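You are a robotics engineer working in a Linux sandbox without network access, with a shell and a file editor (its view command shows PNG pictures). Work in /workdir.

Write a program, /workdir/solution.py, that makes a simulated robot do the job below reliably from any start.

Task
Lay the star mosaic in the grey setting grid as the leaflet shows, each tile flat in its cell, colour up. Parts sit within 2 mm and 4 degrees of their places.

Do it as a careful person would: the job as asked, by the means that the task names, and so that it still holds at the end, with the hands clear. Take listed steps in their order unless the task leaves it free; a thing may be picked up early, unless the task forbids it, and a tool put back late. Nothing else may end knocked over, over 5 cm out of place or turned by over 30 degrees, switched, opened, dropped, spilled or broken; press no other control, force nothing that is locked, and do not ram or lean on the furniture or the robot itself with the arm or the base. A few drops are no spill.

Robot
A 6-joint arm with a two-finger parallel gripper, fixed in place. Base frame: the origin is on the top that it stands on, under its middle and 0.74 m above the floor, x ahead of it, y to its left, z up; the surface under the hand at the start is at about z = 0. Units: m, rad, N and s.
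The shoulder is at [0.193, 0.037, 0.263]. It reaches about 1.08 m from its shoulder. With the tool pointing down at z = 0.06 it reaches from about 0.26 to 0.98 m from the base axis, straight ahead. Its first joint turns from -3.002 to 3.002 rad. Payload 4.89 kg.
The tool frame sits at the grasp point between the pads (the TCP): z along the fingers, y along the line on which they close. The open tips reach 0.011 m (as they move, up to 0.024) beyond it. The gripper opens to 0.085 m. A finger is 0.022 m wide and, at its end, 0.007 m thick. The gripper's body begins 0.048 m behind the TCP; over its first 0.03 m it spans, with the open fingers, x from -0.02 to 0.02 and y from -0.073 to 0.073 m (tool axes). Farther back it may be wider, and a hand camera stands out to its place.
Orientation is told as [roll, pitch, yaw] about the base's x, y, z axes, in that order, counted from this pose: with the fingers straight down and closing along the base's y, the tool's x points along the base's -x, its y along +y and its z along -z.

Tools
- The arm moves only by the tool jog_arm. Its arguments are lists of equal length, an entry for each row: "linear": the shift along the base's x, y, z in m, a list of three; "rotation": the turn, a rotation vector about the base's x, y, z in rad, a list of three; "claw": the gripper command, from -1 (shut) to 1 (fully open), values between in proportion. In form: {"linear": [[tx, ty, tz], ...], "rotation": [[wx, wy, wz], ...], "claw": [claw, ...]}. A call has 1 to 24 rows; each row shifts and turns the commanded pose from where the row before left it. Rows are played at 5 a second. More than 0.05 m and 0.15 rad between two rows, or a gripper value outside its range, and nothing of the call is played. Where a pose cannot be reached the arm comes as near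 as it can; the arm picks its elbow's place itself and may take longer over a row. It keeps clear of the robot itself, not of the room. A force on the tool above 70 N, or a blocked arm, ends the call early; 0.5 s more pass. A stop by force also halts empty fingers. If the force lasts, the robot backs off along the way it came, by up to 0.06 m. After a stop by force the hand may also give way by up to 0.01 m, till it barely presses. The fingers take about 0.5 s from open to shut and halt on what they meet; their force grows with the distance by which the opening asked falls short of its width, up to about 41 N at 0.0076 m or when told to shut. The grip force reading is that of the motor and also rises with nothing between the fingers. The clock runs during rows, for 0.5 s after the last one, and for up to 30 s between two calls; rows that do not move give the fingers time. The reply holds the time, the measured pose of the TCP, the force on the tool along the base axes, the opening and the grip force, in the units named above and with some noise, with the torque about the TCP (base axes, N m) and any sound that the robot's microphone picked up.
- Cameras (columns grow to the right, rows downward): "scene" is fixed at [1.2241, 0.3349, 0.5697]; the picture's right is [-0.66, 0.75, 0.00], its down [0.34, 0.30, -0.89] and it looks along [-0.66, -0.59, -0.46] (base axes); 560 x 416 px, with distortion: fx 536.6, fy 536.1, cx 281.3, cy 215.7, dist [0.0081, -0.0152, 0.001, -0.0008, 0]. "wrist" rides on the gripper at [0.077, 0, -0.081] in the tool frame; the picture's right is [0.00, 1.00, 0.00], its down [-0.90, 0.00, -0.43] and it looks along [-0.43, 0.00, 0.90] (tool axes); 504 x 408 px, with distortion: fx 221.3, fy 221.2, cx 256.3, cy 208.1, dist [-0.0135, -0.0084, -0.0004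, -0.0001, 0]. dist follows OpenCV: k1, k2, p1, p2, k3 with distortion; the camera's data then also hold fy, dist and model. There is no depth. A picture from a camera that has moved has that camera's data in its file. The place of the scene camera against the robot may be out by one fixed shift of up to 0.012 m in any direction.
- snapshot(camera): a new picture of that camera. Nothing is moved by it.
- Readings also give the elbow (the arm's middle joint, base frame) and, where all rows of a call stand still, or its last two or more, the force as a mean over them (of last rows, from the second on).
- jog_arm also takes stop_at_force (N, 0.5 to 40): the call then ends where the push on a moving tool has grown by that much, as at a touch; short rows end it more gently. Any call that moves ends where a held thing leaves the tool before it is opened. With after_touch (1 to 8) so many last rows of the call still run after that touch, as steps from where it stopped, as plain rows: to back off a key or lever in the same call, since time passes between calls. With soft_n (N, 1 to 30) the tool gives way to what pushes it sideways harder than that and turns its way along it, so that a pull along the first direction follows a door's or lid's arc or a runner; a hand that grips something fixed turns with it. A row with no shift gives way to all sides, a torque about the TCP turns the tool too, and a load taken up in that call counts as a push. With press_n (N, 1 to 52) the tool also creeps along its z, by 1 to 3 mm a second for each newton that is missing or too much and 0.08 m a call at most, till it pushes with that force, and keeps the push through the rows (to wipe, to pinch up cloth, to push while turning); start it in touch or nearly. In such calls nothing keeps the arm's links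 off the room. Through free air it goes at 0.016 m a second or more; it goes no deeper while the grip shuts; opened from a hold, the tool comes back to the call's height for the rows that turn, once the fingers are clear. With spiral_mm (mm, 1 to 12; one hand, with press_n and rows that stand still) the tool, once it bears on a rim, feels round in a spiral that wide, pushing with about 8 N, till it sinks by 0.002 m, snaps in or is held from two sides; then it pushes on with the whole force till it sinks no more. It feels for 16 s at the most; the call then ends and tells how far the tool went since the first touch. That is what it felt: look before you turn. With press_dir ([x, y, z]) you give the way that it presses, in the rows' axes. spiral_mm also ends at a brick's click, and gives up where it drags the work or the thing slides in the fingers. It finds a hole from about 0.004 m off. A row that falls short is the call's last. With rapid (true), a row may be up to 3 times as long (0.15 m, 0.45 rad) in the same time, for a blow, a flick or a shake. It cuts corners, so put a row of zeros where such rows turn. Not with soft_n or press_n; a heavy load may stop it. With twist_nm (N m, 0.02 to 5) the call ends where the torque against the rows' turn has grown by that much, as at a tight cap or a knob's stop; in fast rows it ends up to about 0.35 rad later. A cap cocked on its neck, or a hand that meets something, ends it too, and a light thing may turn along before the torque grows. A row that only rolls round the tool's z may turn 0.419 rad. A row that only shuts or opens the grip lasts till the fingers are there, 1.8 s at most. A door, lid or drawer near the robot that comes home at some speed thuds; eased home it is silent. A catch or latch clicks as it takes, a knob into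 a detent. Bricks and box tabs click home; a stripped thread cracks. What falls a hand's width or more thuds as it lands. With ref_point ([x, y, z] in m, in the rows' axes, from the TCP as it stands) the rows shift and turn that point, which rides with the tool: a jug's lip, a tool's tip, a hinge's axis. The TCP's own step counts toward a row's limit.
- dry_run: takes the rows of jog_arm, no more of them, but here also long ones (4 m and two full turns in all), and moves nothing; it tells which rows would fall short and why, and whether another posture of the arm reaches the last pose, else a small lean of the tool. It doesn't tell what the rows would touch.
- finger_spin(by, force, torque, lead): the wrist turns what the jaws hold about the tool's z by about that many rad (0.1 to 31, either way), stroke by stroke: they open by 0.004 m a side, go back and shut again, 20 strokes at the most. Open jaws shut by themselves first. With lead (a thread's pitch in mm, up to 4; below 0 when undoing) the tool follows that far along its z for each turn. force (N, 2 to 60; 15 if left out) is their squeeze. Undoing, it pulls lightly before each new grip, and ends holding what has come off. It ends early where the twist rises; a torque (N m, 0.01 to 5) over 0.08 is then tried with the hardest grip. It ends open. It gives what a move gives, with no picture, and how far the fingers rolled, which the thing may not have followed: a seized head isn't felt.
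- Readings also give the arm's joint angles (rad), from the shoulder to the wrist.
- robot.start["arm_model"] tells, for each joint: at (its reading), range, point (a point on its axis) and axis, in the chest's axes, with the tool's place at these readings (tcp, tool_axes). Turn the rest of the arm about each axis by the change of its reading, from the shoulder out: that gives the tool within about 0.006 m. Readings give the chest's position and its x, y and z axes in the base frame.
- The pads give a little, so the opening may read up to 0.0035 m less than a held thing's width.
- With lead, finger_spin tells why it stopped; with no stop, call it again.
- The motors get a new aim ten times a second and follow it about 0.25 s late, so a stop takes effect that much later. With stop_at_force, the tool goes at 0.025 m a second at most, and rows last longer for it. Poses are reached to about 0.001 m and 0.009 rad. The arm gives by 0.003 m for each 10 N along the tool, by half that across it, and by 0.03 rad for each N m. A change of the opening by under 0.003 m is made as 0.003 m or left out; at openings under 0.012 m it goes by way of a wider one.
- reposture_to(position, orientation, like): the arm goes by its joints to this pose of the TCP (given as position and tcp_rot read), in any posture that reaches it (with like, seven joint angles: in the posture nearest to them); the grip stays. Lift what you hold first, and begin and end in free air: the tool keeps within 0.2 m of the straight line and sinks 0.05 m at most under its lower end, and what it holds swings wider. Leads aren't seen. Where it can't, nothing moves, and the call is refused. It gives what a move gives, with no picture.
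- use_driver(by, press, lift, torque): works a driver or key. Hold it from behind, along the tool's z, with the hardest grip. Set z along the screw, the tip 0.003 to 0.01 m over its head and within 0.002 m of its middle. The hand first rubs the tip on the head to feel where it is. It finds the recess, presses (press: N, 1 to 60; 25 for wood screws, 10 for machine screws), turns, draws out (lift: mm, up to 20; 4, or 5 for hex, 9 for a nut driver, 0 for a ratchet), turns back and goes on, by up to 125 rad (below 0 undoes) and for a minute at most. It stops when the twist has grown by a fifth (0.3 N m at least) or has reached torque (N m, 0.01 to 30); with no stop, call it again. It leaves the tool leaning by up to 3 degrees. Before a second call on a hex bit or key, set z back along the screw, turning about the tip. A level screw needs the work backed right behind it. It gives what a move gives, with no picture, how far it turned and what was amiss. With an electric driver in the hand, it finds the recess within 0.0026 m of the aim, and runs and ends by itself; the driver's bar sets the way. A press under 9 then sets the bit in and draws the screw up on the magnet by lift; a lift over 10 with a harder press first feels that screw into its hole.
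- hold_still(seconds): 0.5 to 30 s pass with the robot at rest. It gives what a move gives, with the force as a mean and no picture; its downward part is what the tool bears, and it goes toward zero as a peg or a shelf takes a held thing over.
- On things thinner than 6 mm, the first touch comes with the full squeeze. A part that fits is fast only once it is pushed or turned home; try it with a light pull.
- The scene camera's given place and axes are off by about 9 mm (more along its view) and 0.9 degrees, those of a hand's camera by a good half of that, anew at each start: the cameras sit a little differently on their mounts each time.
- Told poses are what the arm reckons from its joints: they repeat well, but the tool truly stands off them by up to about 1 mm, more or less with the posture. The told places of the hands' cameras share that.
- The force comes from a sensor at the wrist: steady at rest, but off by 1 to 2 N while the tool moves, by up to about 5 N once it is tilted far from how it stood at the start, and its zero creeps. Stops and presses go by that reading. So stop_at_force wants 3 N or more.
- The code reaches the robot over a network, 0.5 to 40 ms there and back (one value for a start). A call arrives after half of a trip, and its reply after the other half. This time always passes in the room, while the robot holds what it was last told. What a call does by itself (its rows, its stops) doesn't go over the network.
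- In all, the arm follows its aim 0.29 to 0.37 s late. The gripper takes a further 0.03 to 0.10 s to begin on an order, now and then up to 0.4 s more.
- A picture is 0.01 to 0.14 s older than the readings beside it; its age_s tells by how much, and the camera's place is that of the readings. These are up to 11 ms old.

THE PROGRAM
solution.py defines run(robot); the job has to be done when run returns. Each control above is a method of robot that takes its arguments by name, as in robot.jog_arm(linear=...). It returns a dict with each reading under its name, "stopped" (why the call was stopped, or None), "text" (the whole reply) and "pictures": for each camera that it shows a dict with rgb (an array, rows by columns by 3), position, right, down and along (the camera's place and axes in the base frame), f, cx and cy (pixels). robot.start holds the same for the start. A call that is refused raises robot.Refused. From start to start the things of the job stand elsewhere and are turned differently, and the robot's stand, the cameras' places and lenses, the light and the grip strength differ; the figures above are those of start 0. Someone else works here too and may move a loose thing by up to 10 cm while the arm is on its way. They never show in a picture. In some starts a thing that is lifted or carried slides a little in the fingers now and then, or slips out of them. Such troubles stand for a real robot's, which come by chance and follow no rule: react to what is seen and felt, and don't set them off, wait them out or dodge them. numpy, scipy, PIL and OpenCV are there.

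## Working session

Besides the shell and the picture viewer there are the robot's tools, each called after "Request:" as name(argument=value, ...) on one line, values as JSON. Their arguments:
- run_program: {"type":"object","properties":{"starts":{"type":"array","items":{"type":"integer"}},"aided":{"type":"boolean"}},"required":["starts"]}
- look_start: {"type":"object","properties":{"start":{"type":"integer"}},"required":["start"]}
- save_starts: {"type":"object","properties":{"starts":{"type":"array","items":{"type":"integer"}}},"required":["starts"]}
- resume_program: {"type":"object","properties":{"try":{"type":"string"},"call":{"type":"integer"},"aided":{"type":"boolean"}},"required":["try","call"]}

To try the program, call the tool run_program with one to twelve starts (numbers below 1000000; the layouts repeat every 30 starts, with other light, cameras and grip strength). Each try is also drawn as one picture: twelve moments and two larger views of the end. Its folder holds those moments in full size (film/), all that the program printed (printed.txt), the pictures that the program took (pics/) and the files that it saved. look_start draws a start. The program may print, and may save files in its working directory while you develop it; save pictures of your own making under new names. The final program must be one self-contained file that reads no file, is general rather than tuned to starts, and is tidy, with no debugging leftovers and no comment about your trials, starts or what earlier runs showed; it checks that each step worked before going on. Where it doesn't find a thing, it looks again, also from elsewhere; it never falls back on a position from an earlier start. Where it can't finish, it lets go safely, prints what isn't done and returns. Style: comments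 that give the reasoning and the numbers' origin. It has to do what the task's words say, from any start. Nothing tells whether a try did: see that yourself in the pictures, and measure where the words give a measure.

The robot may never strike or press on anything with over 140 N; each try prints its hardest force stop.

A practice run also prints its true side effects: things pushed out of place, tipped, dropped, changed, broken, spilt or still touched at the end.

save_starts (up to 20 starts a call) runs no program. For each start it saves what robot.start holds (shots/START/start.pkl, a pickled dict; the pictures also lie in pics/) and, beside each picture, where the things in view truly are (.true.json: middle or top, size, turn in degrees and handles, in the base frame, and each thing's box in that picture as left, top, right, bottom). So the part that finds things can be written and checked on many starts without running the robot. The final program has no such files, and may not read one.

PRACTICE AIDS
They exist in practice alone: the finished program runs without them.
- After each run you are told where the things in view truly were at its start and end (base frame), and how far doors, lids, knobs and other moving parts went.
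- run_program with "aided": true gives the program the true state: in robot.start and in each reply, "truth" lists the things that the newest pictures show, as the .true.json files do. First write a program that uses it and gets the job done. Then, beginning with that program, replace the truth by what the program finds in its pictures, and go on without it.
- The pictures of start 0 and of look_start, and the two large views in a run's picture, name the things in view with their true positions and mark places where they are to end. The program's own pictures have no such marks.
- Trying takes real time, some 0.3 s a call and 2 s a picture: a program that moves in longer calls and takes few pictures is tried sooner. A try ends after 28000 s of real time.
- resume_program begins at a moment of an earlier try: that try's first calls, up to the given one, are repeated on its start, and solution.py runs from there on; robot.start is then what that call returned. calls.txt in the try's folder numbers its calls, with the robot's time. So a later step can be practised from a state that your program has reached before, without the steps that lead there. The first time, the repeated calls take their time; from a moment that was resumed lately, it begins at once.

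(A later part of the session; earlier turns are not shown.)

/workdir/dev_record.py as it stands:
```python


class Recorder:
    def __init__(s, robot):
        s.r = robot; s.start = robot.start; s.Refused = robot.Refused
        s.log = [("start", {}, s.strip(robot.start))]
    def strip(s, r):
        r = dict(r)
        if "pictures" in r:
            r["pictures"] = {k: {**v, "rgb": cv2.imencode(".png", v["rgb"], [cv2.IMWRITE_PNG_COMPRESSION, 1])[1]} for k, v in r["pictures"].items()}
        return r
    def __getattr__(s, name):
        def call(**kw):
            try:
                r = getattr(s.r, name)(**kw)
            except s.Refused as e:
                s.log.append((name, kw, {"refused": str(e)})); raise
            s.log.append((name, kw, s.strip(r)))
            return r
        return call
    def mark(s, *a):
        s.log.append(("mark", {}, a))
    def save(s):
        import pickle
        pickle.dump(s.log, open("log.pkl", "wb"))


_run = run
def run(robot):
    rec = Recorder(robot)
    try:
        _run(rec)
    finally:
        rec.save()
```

```bash
cd /workdir && ls && wc -l parts/*.py && cat build.sh
```

```text
build.sh
dev_record.py
exp1.py
exp2.py
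exp3.py
explore_lib.py
gfit.py
gfit2.py
gfit3.py
k.py
lib.py
mont.py
parts
pics
replay.py
runs
shots
solution.py
start0
t_dry.py
t_edge.py
t_leaf.py
t_survey.py
t_tile.py
truth.py
v
  214 parts/10_geometry.py
   77 parts/20_kinematics.py
  123 parts/30_view.py
  176 parts/40_grid.py
  193 parts/45_tiles.py
  209 parts/50_arm.py
  110 parts/60_grasps.py
  218 parts/70_scene.py
  338 parts/80_job.py
 1658 total
# build.sh [experiment file]: lib.py = the parts; solution.py = parts + experiment + recorder
cd /workdir; cat parts/[0-9]*.py > lib.py
cat lib.py $1 dev_record.py > solution.py
```

```bash
cd /workdir && cat parts/00*.py parts/10_geometry.py parts/20_kinematics.py
```

```text
"""Lay the star mosaic: 24 tiles into the setting grid, in the leaflet's order.

The ribs of the grid are only 4 mm high and the tiles stand 3 mm apart, so no finger fits
between two of them. Each tile is therefore pinched by its top few millimetres, measured in
the hand against the grid in one picture, lowered until the fingers are just over its
neighbours, and let go into its cell. All measuring is done with the wrist camera, whose
mount is first calibrated on the grid. Units: m, rad, N.
"""
import itertools

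import cv2
import numpy as np
from scipy.optimize import least_squares
from scipy.spatial import ConvexHull
from scipy.spatial.transform import Rotation

UP = np.array([0.0, 0.0, 1.0])


def turn(vector):
    return Rotation.from_rotvec(vector).as_matrix()


def turn_z(angle):
    return turn(angle * UP)


def turn_of(matrix):
    return Rotation.from_matrix(matrix).as_rotvec()


def unit(vector):
    return vector / np.maximum(np.linalg.norm(vector, axis=-1, keepdims=True), 1e-12)


def wrap(angle, period=2 * np.pi):
    return (angle + period / 2) % period - period / 2


def at_height(xy, z):
    xy = np.asarray(xy, float)[..., :2]
    return np.concatenate([xy, np.full(xy.shape[:-1] + (1,), z)], -1)


def box(xs, ys, zs):
    return np.array([[x, y, z] for x in xs for y in ys for z in zs], float)


class Pose:
    """A rigid placement; `a @ b` chains two, `a(points)` carries points out of its frame."""

    def __init__(self, R, p):
        self.R, self.p = R, np.array(p, float)

    def __matmul__(self, other):
        return Pose(self.R @ other.R, self(other.p))

    def __call__(self, points):
        return np.asarray(points) @ self.R.T + self.p

    def inverse(self):
        return Pose(self.R.T, -self.p @ self.R)

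    def shifted(self, shift):
        return Pose(self.R, self.p + shift)

    def nudged(self, step):
        """Turned by step[:3] and shifted by step[3:6], both in its own axes."""
        return Pose(self.R @ turn(step[:3]), self(step[3:6]))

    @property
    def tilt(self):
        """The angle between its z axis and the vertical line."""
        return np.arccos(min(1.0, abs(self.R[2, 2])))


def flat_pose(p, yaw):
    return Pose(turn_z(yaw), p)


# ---------------------------------------------------------------- the hand (maker's figures)
TOOL_DOWN = np.diag([-1.0, 1.0, -1.0])
MAX_OPENING = 0.085
PAD_HALF, PAD_THICK, PAD_LONG = 0.011, 0.007, 0.0375
CAMERA_LEAN = np.arcsin(0.43)
CAMERA_ON_TOOL = Pose(turn([0, -CAMERA_LEAN, 0]) @ turn_z(np.pi / 2), [0.077, 0, -0.0806])


def tool_pose(reading):
    return Pose(Rotation.from_euler("xyz", reading["tcp_rot"]).as_matrix() @ TOOL_DOWN,
                reading["position"])


def tip_reach(opening):
    """How far the finger tips stand beyond the TCP. They swing on 57 mm links, which gives
    the stated 11 mm when fully open and 24 mm at the most, near 12 mm of opening."""
    link = 0.05715
    return 0.0243 - link + np.sqrt(link ** 2 - (opening / 2 - 0.006) ** 2)


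def hand_boxes(opening):
    """Pads, then their linkages, as corner points in the tool frame."""
    tip, half = tip_reach(opening), opening / 2
    pads = [box((-PAD_HALF, PAD_HALF), (s * half, s * (half + PAD_THICK)), (tip - PAD_LONG, tip))
            for s in (1, -1)]
    links = [np.vstack([
        box((-0.014, 0.014), (s * (half + 0.003), s * (half + 0.015)), (tip - 0.022,)),
        box((-0.02, 0.02), (s * half, s * (half + 0.031)), (tip - 0.042,)),
        box((-0.02, 0.02), (s * 0.005, s * 0.073), (-0.075,))]) for s in (1, -1)]
    return pads + links


# ---------------------------------------------------------------- the grid and the tiles
# The grid's frame lies in the middle of its floor. The star is made of 45 degree rhombi of
# side 46 mm; that fixes every cell but the 21 mm wide border. The tiles are 3 mm smaller
# than their cells. Ribs, plate and wooden base were measured with the camera and by touch.
SIDE = 0.046
SLANT = SIDE / np.sqrt(2)
INNER = SIDE + SLANT
OUTER = INNER + 0.021
RIB_FOOT, RIB_TOP, RIB_HIGH = 0.0010, 0.0006, 0.004
PLATE_HALF, WOOD_HALF, WOOD_BELOW = 0.110, 0.120, 0.0049
FLOOR_Z = 0.0245
TILE_THICK, BOARD_THICK = 0.016, 0.009
JOINT = 0.003
QUARTERS = [turn_z(k * np.pi / 2) for k in range(4)]

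# One quarter of the ribs; the other three are the same, turned.
RIBS = np.array([
    [(0, 0), (SIDE, 0)], [(0, 0), (SLANT, SLANT)],
    [(SIDE, 0), (INNER, SLANT)], [(SIDE, 0), (INNER, -SLANT)],
    [(SLANT, SLANT), (INNER, SLANT)], [(SLANT, SLANT), (SLANT, INNER)],
    [(INNER, -INNER), (INNER, -SLANT)], [(INNER, -SLANT), (INNER, SLANT)],
    [(INNER, SLANT), (INNER, INNER)], [(INNER, INNER), (INNER, OUTER)],
    [(OUTER, -INNER), (OUTER, -SLANT)], [(OUTER, -SLANT), (OUTER, SLANT)],
    [(OUTER, SLANT), (OUTER, INNER)]])


def rim_of(corners, spacing, spare):
    """Points along a polygon's sides, `spare` short of the corners, and the way out at each."""
    rows = []
    for start, end in zip(corners, np.roll(corners, -1, 0)):
        length, along = np.linalg.norm(end - start), unit(end - start)
        count = int(np.clip(length / spacing, 4, 16))
        rows += [(start + way * along, np.cross(along, UP))
                 for way in np.linspace(spare, length - spare, count)]
    return [np.array(column) for column in zip(*rows)]


class Grip:
    """A way to hold a tile by its sides: a frame in the tile's face, midway between the pads
    and with y along the line on which they close, and the tile's width along that line."""

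    def __init__(self, corners, degrees):
        axes = turn_z(np.radians(degrees))
        x, y, _ = (corners @ axes).T
        spans = [x[np.abs(y - end) < 1e-6] for end in (y.min(), y.max())]
        along = (max(map(min, spans)) + min(map(max, spans))) / 2
        self.frame = Pose(axes, axes @ [along, (y.min() + y.max()) / 2, 0])
        self.width = np.ptp(y)


class Kind:
    """One sort of tile. Its frame lies in the middle of the coloured face, z out of it, y
    across it. `tint` weighs red, green and blue so that greys give 0 and its colour about 1
    more than wood or table; under the likeness `least` a patch cannot be of this kind.
    `spare` grips only serve to fetch a tile, since they hold it less firmly."""

    def __init__(self, name, rgb, tint, least, cell, across, symmetry, grips, spare=()):
        self.name, self.rgb, self.least = name, np.array(rgb, float), least
        self.tint = None if tint is None else np.array(tint, np.float32)
        corners = at_height(cell, 0.0)
        normals = np.cross(unit(np.roll(corners, -1, 0) - corners), UP)
        before = np.roll(normals, 1, 0)
        corners -= JOINT / 2 * (normals + before) / (1 + (normals * before).sum(1))[:, None]
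        axes = turn_z(np.radians(across - 90))
        corners = corners @ axes
        middle = (corners.max(0) + corners.min(0)) / 2
        self.corners = corners - middle
        self.solid = np.vstack([self.corners, self.corners - TILE_THICK * UP])
        self.radius = np.linalg.norm(self.corners, axis=1).max()
        self.rim, self.outward = rim_of(self.corners, 0.004, 0.004)
        # Each cell is given as the pose of a tile seated in it.
        first = Pose(axes, axes @ middle + TILE_THICK * UP)
        self.cells = [Pose(quarter, np.zeros(3)) @ first for quarter in QUARTERS]
        self.alike = [flat_pose(np.zeros(3), 2 * np.pi * k / symmetry) for k in range(symmetry)]
        self.grips = [Grip(self.corners, degrees) for degrees in grips]
        self.spare = [Grip(self.corners, degrees) for degrees in spare]

    def apart(self, pose, other):
        """How far a corner has to go at most between two poses of such a tile."""
        return min(np.linalg.norm((pose @ same)(self.corners) - other(self.corners), axis=1).max()
                   for same in self.alike)


# The leaflet's steps 2 to 6, each with its cell in the first quarter (corners anticlockwise).
# In its view from above, blue lies anticlockwise of each axis and yellow clockwise of it.
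KINDS = [
    Kind("blue diamond", rgb=(55, 80, 125), tint=(0, -7, 7), least=0.25,
         cell=[(0, 0), (SIDE, 0), (INNER, SLANT), (SLANT, SLANT)],
         across=90, symmetry=2, grips=(0, 45, 180, 225)),
    Kind("yellow diamond", rgb=(195, 145, 45), tint=(0, 8, -8), least=1.0,
         cell=[(0, 0), (SLANT, SLANT), (SLANT, INNER), (0, SIDE)],
         across=135, symmetry=2, grips=(0, 45, 180, 225)),
    Kind("white triangle", rgb=(200, 190, 165), tint=None, least=0.0,
         cell=[(SIDE, 0), (INNER, -SLANT), (INNER, SLANT)],
         across=0, symmetry=1, grips=(0, 180), spare=(45, 135, 225, 315)),
    Kind("red square", rgb=(150, 55, 45), tint=(6, -8, 2), least=0.55,
         cell=[(SLANT, SLANT), (INNER, SLANT), (INNER, INNER), (SLANT, INNER)],
         across=0, symmetry=4, grips=(0, 90, 180, 270)),
    Kind("green bar", rgb=(60, 100, 70), tint=(-6, 9, -3), least=0.25,
         cell=[(INNER, -INNER), (OUTER, -INNER), (OUTER, OUTER), (INNER, OUTER)],
         across=0, symmetry=2, grips=(0, 180)),
]


# ---------------------------------------------------------------- kinematics
OUTWARD, INWARD = 1, -1     # the hand stands beyond the wrist, or is folded in before it


class Kinematics:
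    """The arm's joints in closed form, with the link lengths taken from its own model."""

    def __init__(self, start):
        model = start["arm_model"]
        axes = np.array(model["axis"], float)
        self.used = np.flatnonzero(np.linalg.norm(axes, axis=1) > 0.5)
        self.count = len(axes)
        points, axes = np.array(model["point"])[self.used], axes[self.used]
        self.low, self.high = np.array(model["range"])[self.used].T
        self.shoulder = points[0] + start["chest position"]
        self.upper, self.fore = (np.linalg.norm(np.cross(points[k + 1] - points[k], axes[1]))
                                 for k in (1, 2))
        self.aside = (points[4] - points[0]) @ axes[1]
        self.wrist = abs((points[5] - points[4]) @ axes[4])
        self.hand = (model["tcp"] - points[4]) @ axes[5]

    def solve(self, pose, posture):
        """Joint angles (elbow up) and the places of the elbow and of the three wrist joints,
        or None where the links cannot meet."""
        x, z = pose.R[:, 0], pose.R[:, 2]
        last = pose.p - self.hand * z
        dx, dy, _ = last - self.shoulder
        radius = np.hypot(dx, dy)
        if radius <= self.aside:
            return None
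        swing = np.arctan2(dy, dx) - np.arcsin(self.aside / radius)
        ahead = np.array([np.cos(swing), np.sin(swing), 0.0])
        side = np.array([-ahead[1], ahead[0], 0.0])
        axis = posture * unit(np.cross(side, z))
        middle = last + self.wrist * axis
        first = middle - self.aside * side
        out, up = (first - self.shoulder) @ ahead, first[2] - self.shoulder[2]
        cosine = (out ** 2 + up ** 2 - self.upper ** 2 - self.fore ** 2) / (
            2 * self.upper * self.fore)
        if abs(cosine) >= 1:
            return None
        bend = np.arccos(cosine)
        lift = np.arctan2(out, up) - np.arctan2(self.fore * np.sin(bend),
                                                self.upper + self.fore * cosine)
        centre = (self.low[3] + self.high[3]) / 2
        pitch = centre + wrap(lift + bend - np.arctan2(axis[2], -axis @ ahead) - centre)
        roll = np.arctan2(np.cross(axis, x) @ z, axis @ x)
        joints = np.array([swing, lift, bend, pitch, posture * np.arccos(side @ z), roll])
        elbow = self.shoulder + self.upper * (np.sin(lift) * ahead + np.cos(lift) * UP)
        return joints, np.array([elbow, first, middle, last])

    def pose_at(self, joints):
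        swing, lift, bend, pitch, fold, roll = joints
        ahead = np.array([np.cos(swing), np.sin(swing), 0.0])
        side = np.array([-ahead[1], ahead[0], 0.0])
        first = self.shoulder + sum(length * (np.sin(angle) * ahead + np.cos(angle) * UP)
                                    for length, angle in ((self.upper, lift),
                                                          (self.fore, lift + bend)))
        axis = -np.cos(lift + bend - pitch) * ahead + np.sin(lift + bend - pitch) * UP
        z = np.cos(fold) * side + np.sin(fold) * np.cross(axis, side)
        x = np.cos(roll) * axis + np.sin(roll) * np.cross(z, axis)
        return Pose(np.column_stack([x, np.cross(z, x), z]),
                    first + self.aside * side - self.wrist * axis + self.hand * z)

    def allows(self, joints):
        """Inside the ranges with a margin. The elbow stays 0.15 rad from straight, and short
        of 2.75 rad, just past which the wrist meets the shoulder."""
        return (np.all(joints > self.low + 0.08) and np.all(joints < self.high - 0.08)
                and 0.15 < joints[2] < 2.75 and abs(joints[5]) < 2.9
                and 0.45 < abs(joints[4]) < np.pi - 0.45)

    def as_read(self, joints):
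        reading = np.zeros(self.count)
        reading[self.used] = joints
        return reading.tolist()cat: 'parts/00*.py': No such file or directory
```

```bash
cd /workdir && cat parts/30_view.py parts/40_grid.py
```

```text
# ---------------------------------------------------------------- pictures
class View:
    """One picture, with the readings of the tool and its fingers when it was taken."""

    def __init__(self, picture, reading, mount=None, gains=1.0):
        self.rgb = np.float32(picture["rgb"] * gains)
        self.size = np.array(self.rgb.shape[1::-1])
        self.focal = np.array([picture["f"], picture.get("fy", picture["f"])])
        self.centre = np.array([picture["cx"], picture["cy"]])
        self.dist = np.array(picture.get("dist", np.zeros(5)), float)
        axes = np.column_stack([picture["right"], picture["down"], picture["along"]])
        self.told = Pose(Rotation.from_matrix(axes).as_matrix(), picture["position"])
        self.tool = tool_pose(reading)
        self.opening = reading["gripper_width"]
        if mount is not None:
            # The wrist camera's axes tell the tool's turn more finely than the reading does.
            self.tool = Pose(self.told.R @ CAMERA_ON_TOOL.R.T, self.tool.p)
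            self.told = self.tool @ CAMERA_ON_TOOL
        self.set_mount(np.zeros(6) if mount is None else mount)

    def set_mount(self, mount):
        """`mount` is the camera's small turn and shift from where it is told to be."""
        self.camera = self.told.nudged(mount)
        self.hand = self.outline([self.tool(part) for part in hand_boxes(self.opening)])

    def project(self, points, camera=None):
        camera = camera or self.camera
        local = (points - camera.p) @ camera.R
        depth = np.maximum(local[..., 2], 1e-3)
        # Far outside the picture the distortion polynomial would fold points back into it.
        x, y = np.clip(local[..., 0] / depth, -50, 50), np.clip(local[..., 1] / depth, -50, 50)
        r2 = np.minimum(x * x + y * y, 3.0)
        k1, k2, p1, p2, k3 = self.dist
        radial = 1 + r2 * (k1 + r2 * (k2 + r2 * k3))
        return np.stack([x * radial + 2 * p1 * x * y + p2 * (r2 + 2 * x * x),
                         y * radial + 2 * p2 * x * y + p1 * (r2 + 2 * y * y)],
                        -1) * self.focal + self.centre

    def on_level(self, pixels, z):
        """Where the rays through these pixels meet the level z."""
        ideal = (np.asarray(pixels, float).reshape(-1, 1, 2) - self.centre) / self.focal
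        rays = at_height(cv2.undistortPoints(ideal, np.eye(3), self.dist)[:, 0], 1.0)
        rays = rays @ self.camera.R.T
        return self.camera.p + rays * (z - self.camera.p[2]) / np.minimum(rays[:, 2:], -0.05)

    def rise(self, point):
        """The shift that raises `point` by one unit along the camera's ray through it."""
        return (self.camera.p - point) / (self.camera.p[2] - point[2])

    def faces(self, pose):
        return unit(self.camera.p - pose.p) @ pose.R[:, 2] > 0.3

    def outline(self, solids, margin=0):
        """The mask of the pixels that these convex solids cover."""
        mask = np.zeros(self.rgb.shape[:2], np.uint8)
        for solid in solids:
            if ((solid - self.camera.p) @ self.camera.R[:, 2]).min() > 0.01:
                hull = cv2.convexHull(np.int32(self.project(solid) * 8))
                cv2.fillConvexPoly(mask, hull, 1, shift=3)
        return grown(mask, margin)

    def shows(self, pixels, hidden, border=3):
        inside = np.all((pixels > border) & (pixels < self.size - 1 - border), -1)
        index = np.where(inside[..., None], np.rint(pixels), 0).astype(int)
        return inside & (hidden[index[..., 1], index[..., 0]] == 0)

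    def profiles(self, image, pixels, normals, steps):
        """The image across edges: a row for each pixel, averaged over 3 px along the edge."""
        along = normals[:, ::-1] * [-1, 1]
        centre = pixels[:, None] + steps[None, :, None] * normals[:, None]
        rows = [np.float32(centre + shift * along[:, None]) for shift in (-1, 0, 1)]
        return sum(cv2.remap(image, row[..., 0], row[..., 1], cv2.INTER_CUBIC,
                             borderMode=cv2.BORDER_REPLICATE) for row in rows) / 3

    def across(self, points, outward, along):
        """Unit normals in the picture of edges through `points`, turned to the outer side."""
        pixels = self.project(points)
        tangent = unit(self.project(points + 1e-3 * along) - pixels)
        normals = tangent[:, ::-1] * [-1, 1]
        side = ((self.project(points + 1e-3 * outward) - pixels) * normals).sum(1)
        return normals * np.where(side < 0, -1, 1)[:, None]

    def likeness(self, kind):
        """How much each pixel looks like this kind of tile: by its hue, which shadows leave
        alone, or for white by its weakest channel, less any colour, on a ratio scale."""
        if kind.tint is None:
            grey = np.maximum(self.rgb.min(2) - np.ptp(self.rgb, axis=2), 0)
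            return 1.2 * np.log((grey + 30) / 125)
        return self.rgb @ kind.tint / (self.rgb.sum(2) + 25)

    def from_above(self, image, hidden, centre, half, step, z):
        """An image laid flat on the level z (rows go along y), where it is valid, and the
        place of each of its points."""
        ticks = np.arange(-half, half + step / 2, step)
        world = at_height(np.stack(np.meshgrid(ticks + centre[0], ticks + centre[1]), -1), z)
        pixels = np.float32(self.project(world))
        flat = cv2.remap(image, pixels[..., 0], pixels[..., 1], cv2.INTER_LINEAR)
        return flat, self.shows(pixels, grown(hidden, 4)), world


def grown(mask, margin):
    if margin == 0:
        return mask
    return cv2.dilate(mask, cv2.getStructuringElement(cv2.MORPH_ELLIPSE, (2 * margin + 1,) * 2))


PROFILE_STEP = 0.25


def profile_steps(reach):
    return np.arange(-reach - 0.75, reach + 0.76, PROFILE_STEP)


def peak_places(slopes, steps, index):
    """Sub-sample places of the peaks `index` in rows of slopes, and whether they are peaks."""
    rows = np.arange(len(slopes))
    index = np.clip(index, 1, slopes.shape[1] - 2)
    before, peak, after = (slopes[rows, index + k] for k in (-1, 0, 1))
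    shift = 0.5 * (before - after) / np.minimum(before - 2 * peak + after, -1e-6)
    return (steps[2:-2][index] + PROFILE_STEP * np.clip(shift, -1, 1), peak,
            (peak >= before) & (peak >= after))


# ---------------------------------------------------------------- finding the grid
RIB_EDGE, PLATE_EDGE, WOOD_EDGE = 0, 1, 2


def grid_edges():
    """Sample points on the grid's edges: foot, crest, outward direction and sort of edge.
    A rib shows as a dark band, bounded on each side by its foot or its crest."""
    rows = []
    for start, end in at_height(RIBS, 0.0):
        for outward in np.outer((1, -1), np.cross(unit(end - start), UP)):
            for share in np.linspace(0.22, 0.78, max(2, int(np.linalg.norm(end - start) / 0.008))):
                point = start + share * (end - start)
                rows.append((point + RIB_FOOT * outward,
                             point + RIB_TOP * outward + RIB_HIGH * UP, outward, RIB_EDGE))
    for sort, half, z in ((PLATE_EDGE, PLATE_HALF, 0.0), (WOOD_EDGE, WOOD_HALF, -WOOD_BELOW)):
        for y in np.linspace(-0.93, 0.93, 24) * half:
            rows.append(((half, y, z), (half, y, z), (1, 0, 0), sort))
    feet, crests, outwards, sorts = (np.array(column, float) for column in zip(*rows))
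    return [np.vstack([part @ quarter.T for quarter in QUARTERS])
            for part in (feet, crests, outwards)] + [np.tile(sorts, 4)]


GRID_EDGES = grid_edges()


def grid_matches(view, grid, hidden, reach):
    """Seek each edge point within `reach` px of where the grid's pose puts it.
    Returns (model points, pixels found, normals) and the number of points sought."""
    feet, crests, outwards, sorts = GRID_EDGES
    world, outward = grid(feet), outwards @ grid.R.T
    normals = view.across(world, outward, np.cross(outward, UP))
    by_crest = ((view.project(grid(crests)) - view.project(world)) * normals).sum(1) > 0
    points = np.where(by_crest[:, None], crests, feet)
    pixels = view.project(grid(points))
    sight = view.camera.p - world
    # The plate's and the wood's edges are sharp only where their side walls face away.
    sought = (view.shows(pixels, hidden) & (unit(sight)[:, 2] > 0.45)
              & ((sorts == RIB_EDGE) | ((sight * outward).sum(1) < -0.01)))
    points, pixels, normals, sorts = (a[sought] for a in (points, pixels, normals, sorts))
    if len(points) == 0:
        return (points, pixels, normals), 0
    steps = profile_steps(reach)
    rgb = view.profiles(view.rgb, pixels, normals, steps)
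    # Outward, the floor is lighter than a rib, wood less blue than the plate, and the table
    # less yellow than the wood, in shadow and in glare alike.
    weights = np.array([(1 / 3, 1 / 3, 1 / 3), (0.5, 0, -1), (0, -1, 0.5)])[sorts.astype(int)]
    rising = (rgb * weights[:, None]).sum(2)
    slopes = rising[:, 4:] - rising[:, :-4]
    place, height, is_peak = peak_places(slopes, steps, slopes.argmax(1))
    found = is_peak & (height > 4)
    return (points[found], (pixels + place[:, None] * normals)[found], normals[found]), len(points)


def misfits(view, matches, pose, camera=None):
    points, pixels, normals = matches
    return ((view.project(pose(points), camera) - pixels) * normals).sum(1)


def refine_grid(view, grid, hidden, reaches, spread):
    """The grid's yaw, x, y and z from one view, held to `grid` within about `spread`.
    Also returns the share and the number of the edge points that then fit."""
    prior, step = grid, np.zeros(4)
    scale = np.array([spread / PLATE_HALF, spread, spread, min(spread, 0.002)])
    hidden = grown(hidden, 3)
    for reach in reaches:
        matches, sought = grid_matches(view, grid, hidden, reach)
        if len(matches[0]) < 12:
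            return prior, 0.0, 0

        def residuals(x):
            pose = prior.nudged(np.r_[0, 0, x * scale])
            return np.r_[misfits(view, matches, pose) / max(0.3, reach / 4), x]

        fit = least_squares(residuals, step, loss="cauchy")
        step = fit.x
        grid = prior.nudged(np.r_[0, 0, step * scale])
    fitting = int((np.abs(misfits(view, matches, grid)) < 0.7).sum())
    return grid, fitting / sought, fitting


def grid_drawing(laid, yaw, step):
    """The grid as seen from above with the tiles `laid` in it, in rough colours."""
    fine = step / 3
    half = 3 * int(0.124 / step) + 1
    image = np.full((2 * half + 1, 2 * half + 1, 3), (85, 62, 52), np.float32)

    def spots(points):
        return np.int32(((at_height(points, 0) @ turn_z(yaw).T)[:, :2] / fine + half) * 8)

    for size, rgb in ((WOOD_HALF, (135, 110, 75)), (PLATE_HALF, (150, 150, 140))):
        square = size * np.array([(1, 1), (-1, 1), (-1, -1), (1, -1)])
        cv2.fillConvexPoly(image, spots(square), rgb, shift=3)
    for kind, index in laid:
        cv2.fillConvexPoly(image, spots(kind.cells[index](kind.corners)), kind.rgb.tolist(),
                           shift=3)
    ribs = [spots(at_height(rib, 0) @ quarter.T) for quarter in QUARTERS for rib in RIBS]
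    cv2.polylines(image, ribs, False, (45, 45, 45), max(1, round(0.003 / fine)), shift=3)
    return cv2.resize(image, None, fx=1 / 3, fy=1 / 3, interpolation=cv2.INTER_AREA)


def detail(image, valid=None):
    """What is left of a picture without its slow shading, on a ratio scale."""
    image = np.log(np.maximum(image, 0) + 20)
    weight = np.ones(image.shape[:2], np.float32) if valid is None else np.float32(valid)
    weight = weight[..., None]
    level = cv2.GaussianBlur(image * weight, (0, 0), 3) / (
        cv2.GaussianBlur(weight, (0, 0), 3)[..., None] + 1e-6)
    return cv2.GaussianBlur((image - level) * weight, (0, 0), 0.7)


def search_grid(view, laid, yaws):
    """Slide a drawing of the grid over the flattened picture. Returns its pose, or None."""
    step = 0.0025
    below = view.on_level([view.centre], FLOOR_Z)[0]
    flat, valid, world = view.from_above(view.rgb, view.hand, below, 0.6, step,
                                         FLOOR_Z + RIB_HIGH / 2)
    flat = detail(flat, valid)
    best = (0.0,)
    for yaw in yaws:
        drawing = detail(grid_drawing(laid, yaw, step))
        # A floor under the picture's energy keeps blank regions from scoring.
        energy = cv2.matchTemplate((flat ** 2).sum(2), np.ones(drawing.shape[:2], np.float32),
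                                   cv2.TM_CCORR)
        own = (drawing ** 2).sum()
        scores = cv2.matchTemplate(flat, drawing, cv2.TM_CCORR) / np.sqrt(
            own * np.maximum(energy, 0.05 * own))
        row, column = np.unravel_index(scores.argmax(), scores.shape)
        half = drawing.shape[0] // 2
        best = max(best, (scores[row, column], yaw, *world[row + half, column + half, :2]))
    if best[0] < 0.3:
        return None
    return flat_pose([best[2], best[3], FLOOR_Z], best[1])


def calibrate(views, grid, mount):
    """The camera's mount and the grid's pose that fit all these views of the empty grid.
    Also returns the share of the edge points that fit."""
    x = np.r_[mount, np.zeros(6)]
    # Priors: the stated errors of the mount; the grid is level and at its height to a hair.
    scale = np.array([0.015] * 3 + [0.007] * 3 + [0.002, 0.002, 1, 1, 1, 0.002])
    matches = []
    for view in views:
        view.set_mount(mount)
        own, share, _ = refine_grid(view, grid, grown(view.hand, 8), (10, 7, 4, 2.5), 0.02)
        matches.append(grid_matches(view, own, grown(view.hand, 12), 2.5 if share > 0.3 else 8)[0])
    for reach in (4, 2.5, 1.5, 1.5):
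        def residuals(x):
            pose = grid.nudged(x[6:])
            return np.concatenate([misfits(view, own, pose, view.told.nudged(x[:6]))
                                   / max(0.3, reach / 4) for view, own in zip(views, matches)]
                                  + [3 * x / scale])

        x = least_squares(residuals, x, loss="soft_l1", x_scale=1e-3).x
        for view in views:
            view.set_mount(x[:6])
        found = [grid_matches(view, grid.nudged(x[6:]), grown(view.hand, 4), reach)
                 for view in views]
        matches = [own for own, _ in found]
    grid = grid.nudged(x[6:])
    fitting = sum((np.abs(misfits(view, own, grid)) < 0.7).sum()
                  for view, own in zip(views, matches))
    return x[:6], grid, fitting / max(1, sum(sought for _, sought in found))


def white_balance(views, grid):
    """Gains for red, green and blue that make the floor of the empty grid a neutral grey."""
    spots = grid(np.array([cell.p * [1, 1, 0] for kind in KINDS for cell in kind.cells]))
    shares = []
    for view in views:
        pixels = view.project(spots)
        columns, rows = np.rint(pixels[view.shows(pixels, grown(view.hand, 8))]).astype(int).T
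        colours = cv2.blur(view.rgb, (5, 5))[rows, columns]
        shares.append(colours / colours.mean(1, keepdims=True))
    return 1 / np.median(np.vstack(shares), 0)
```

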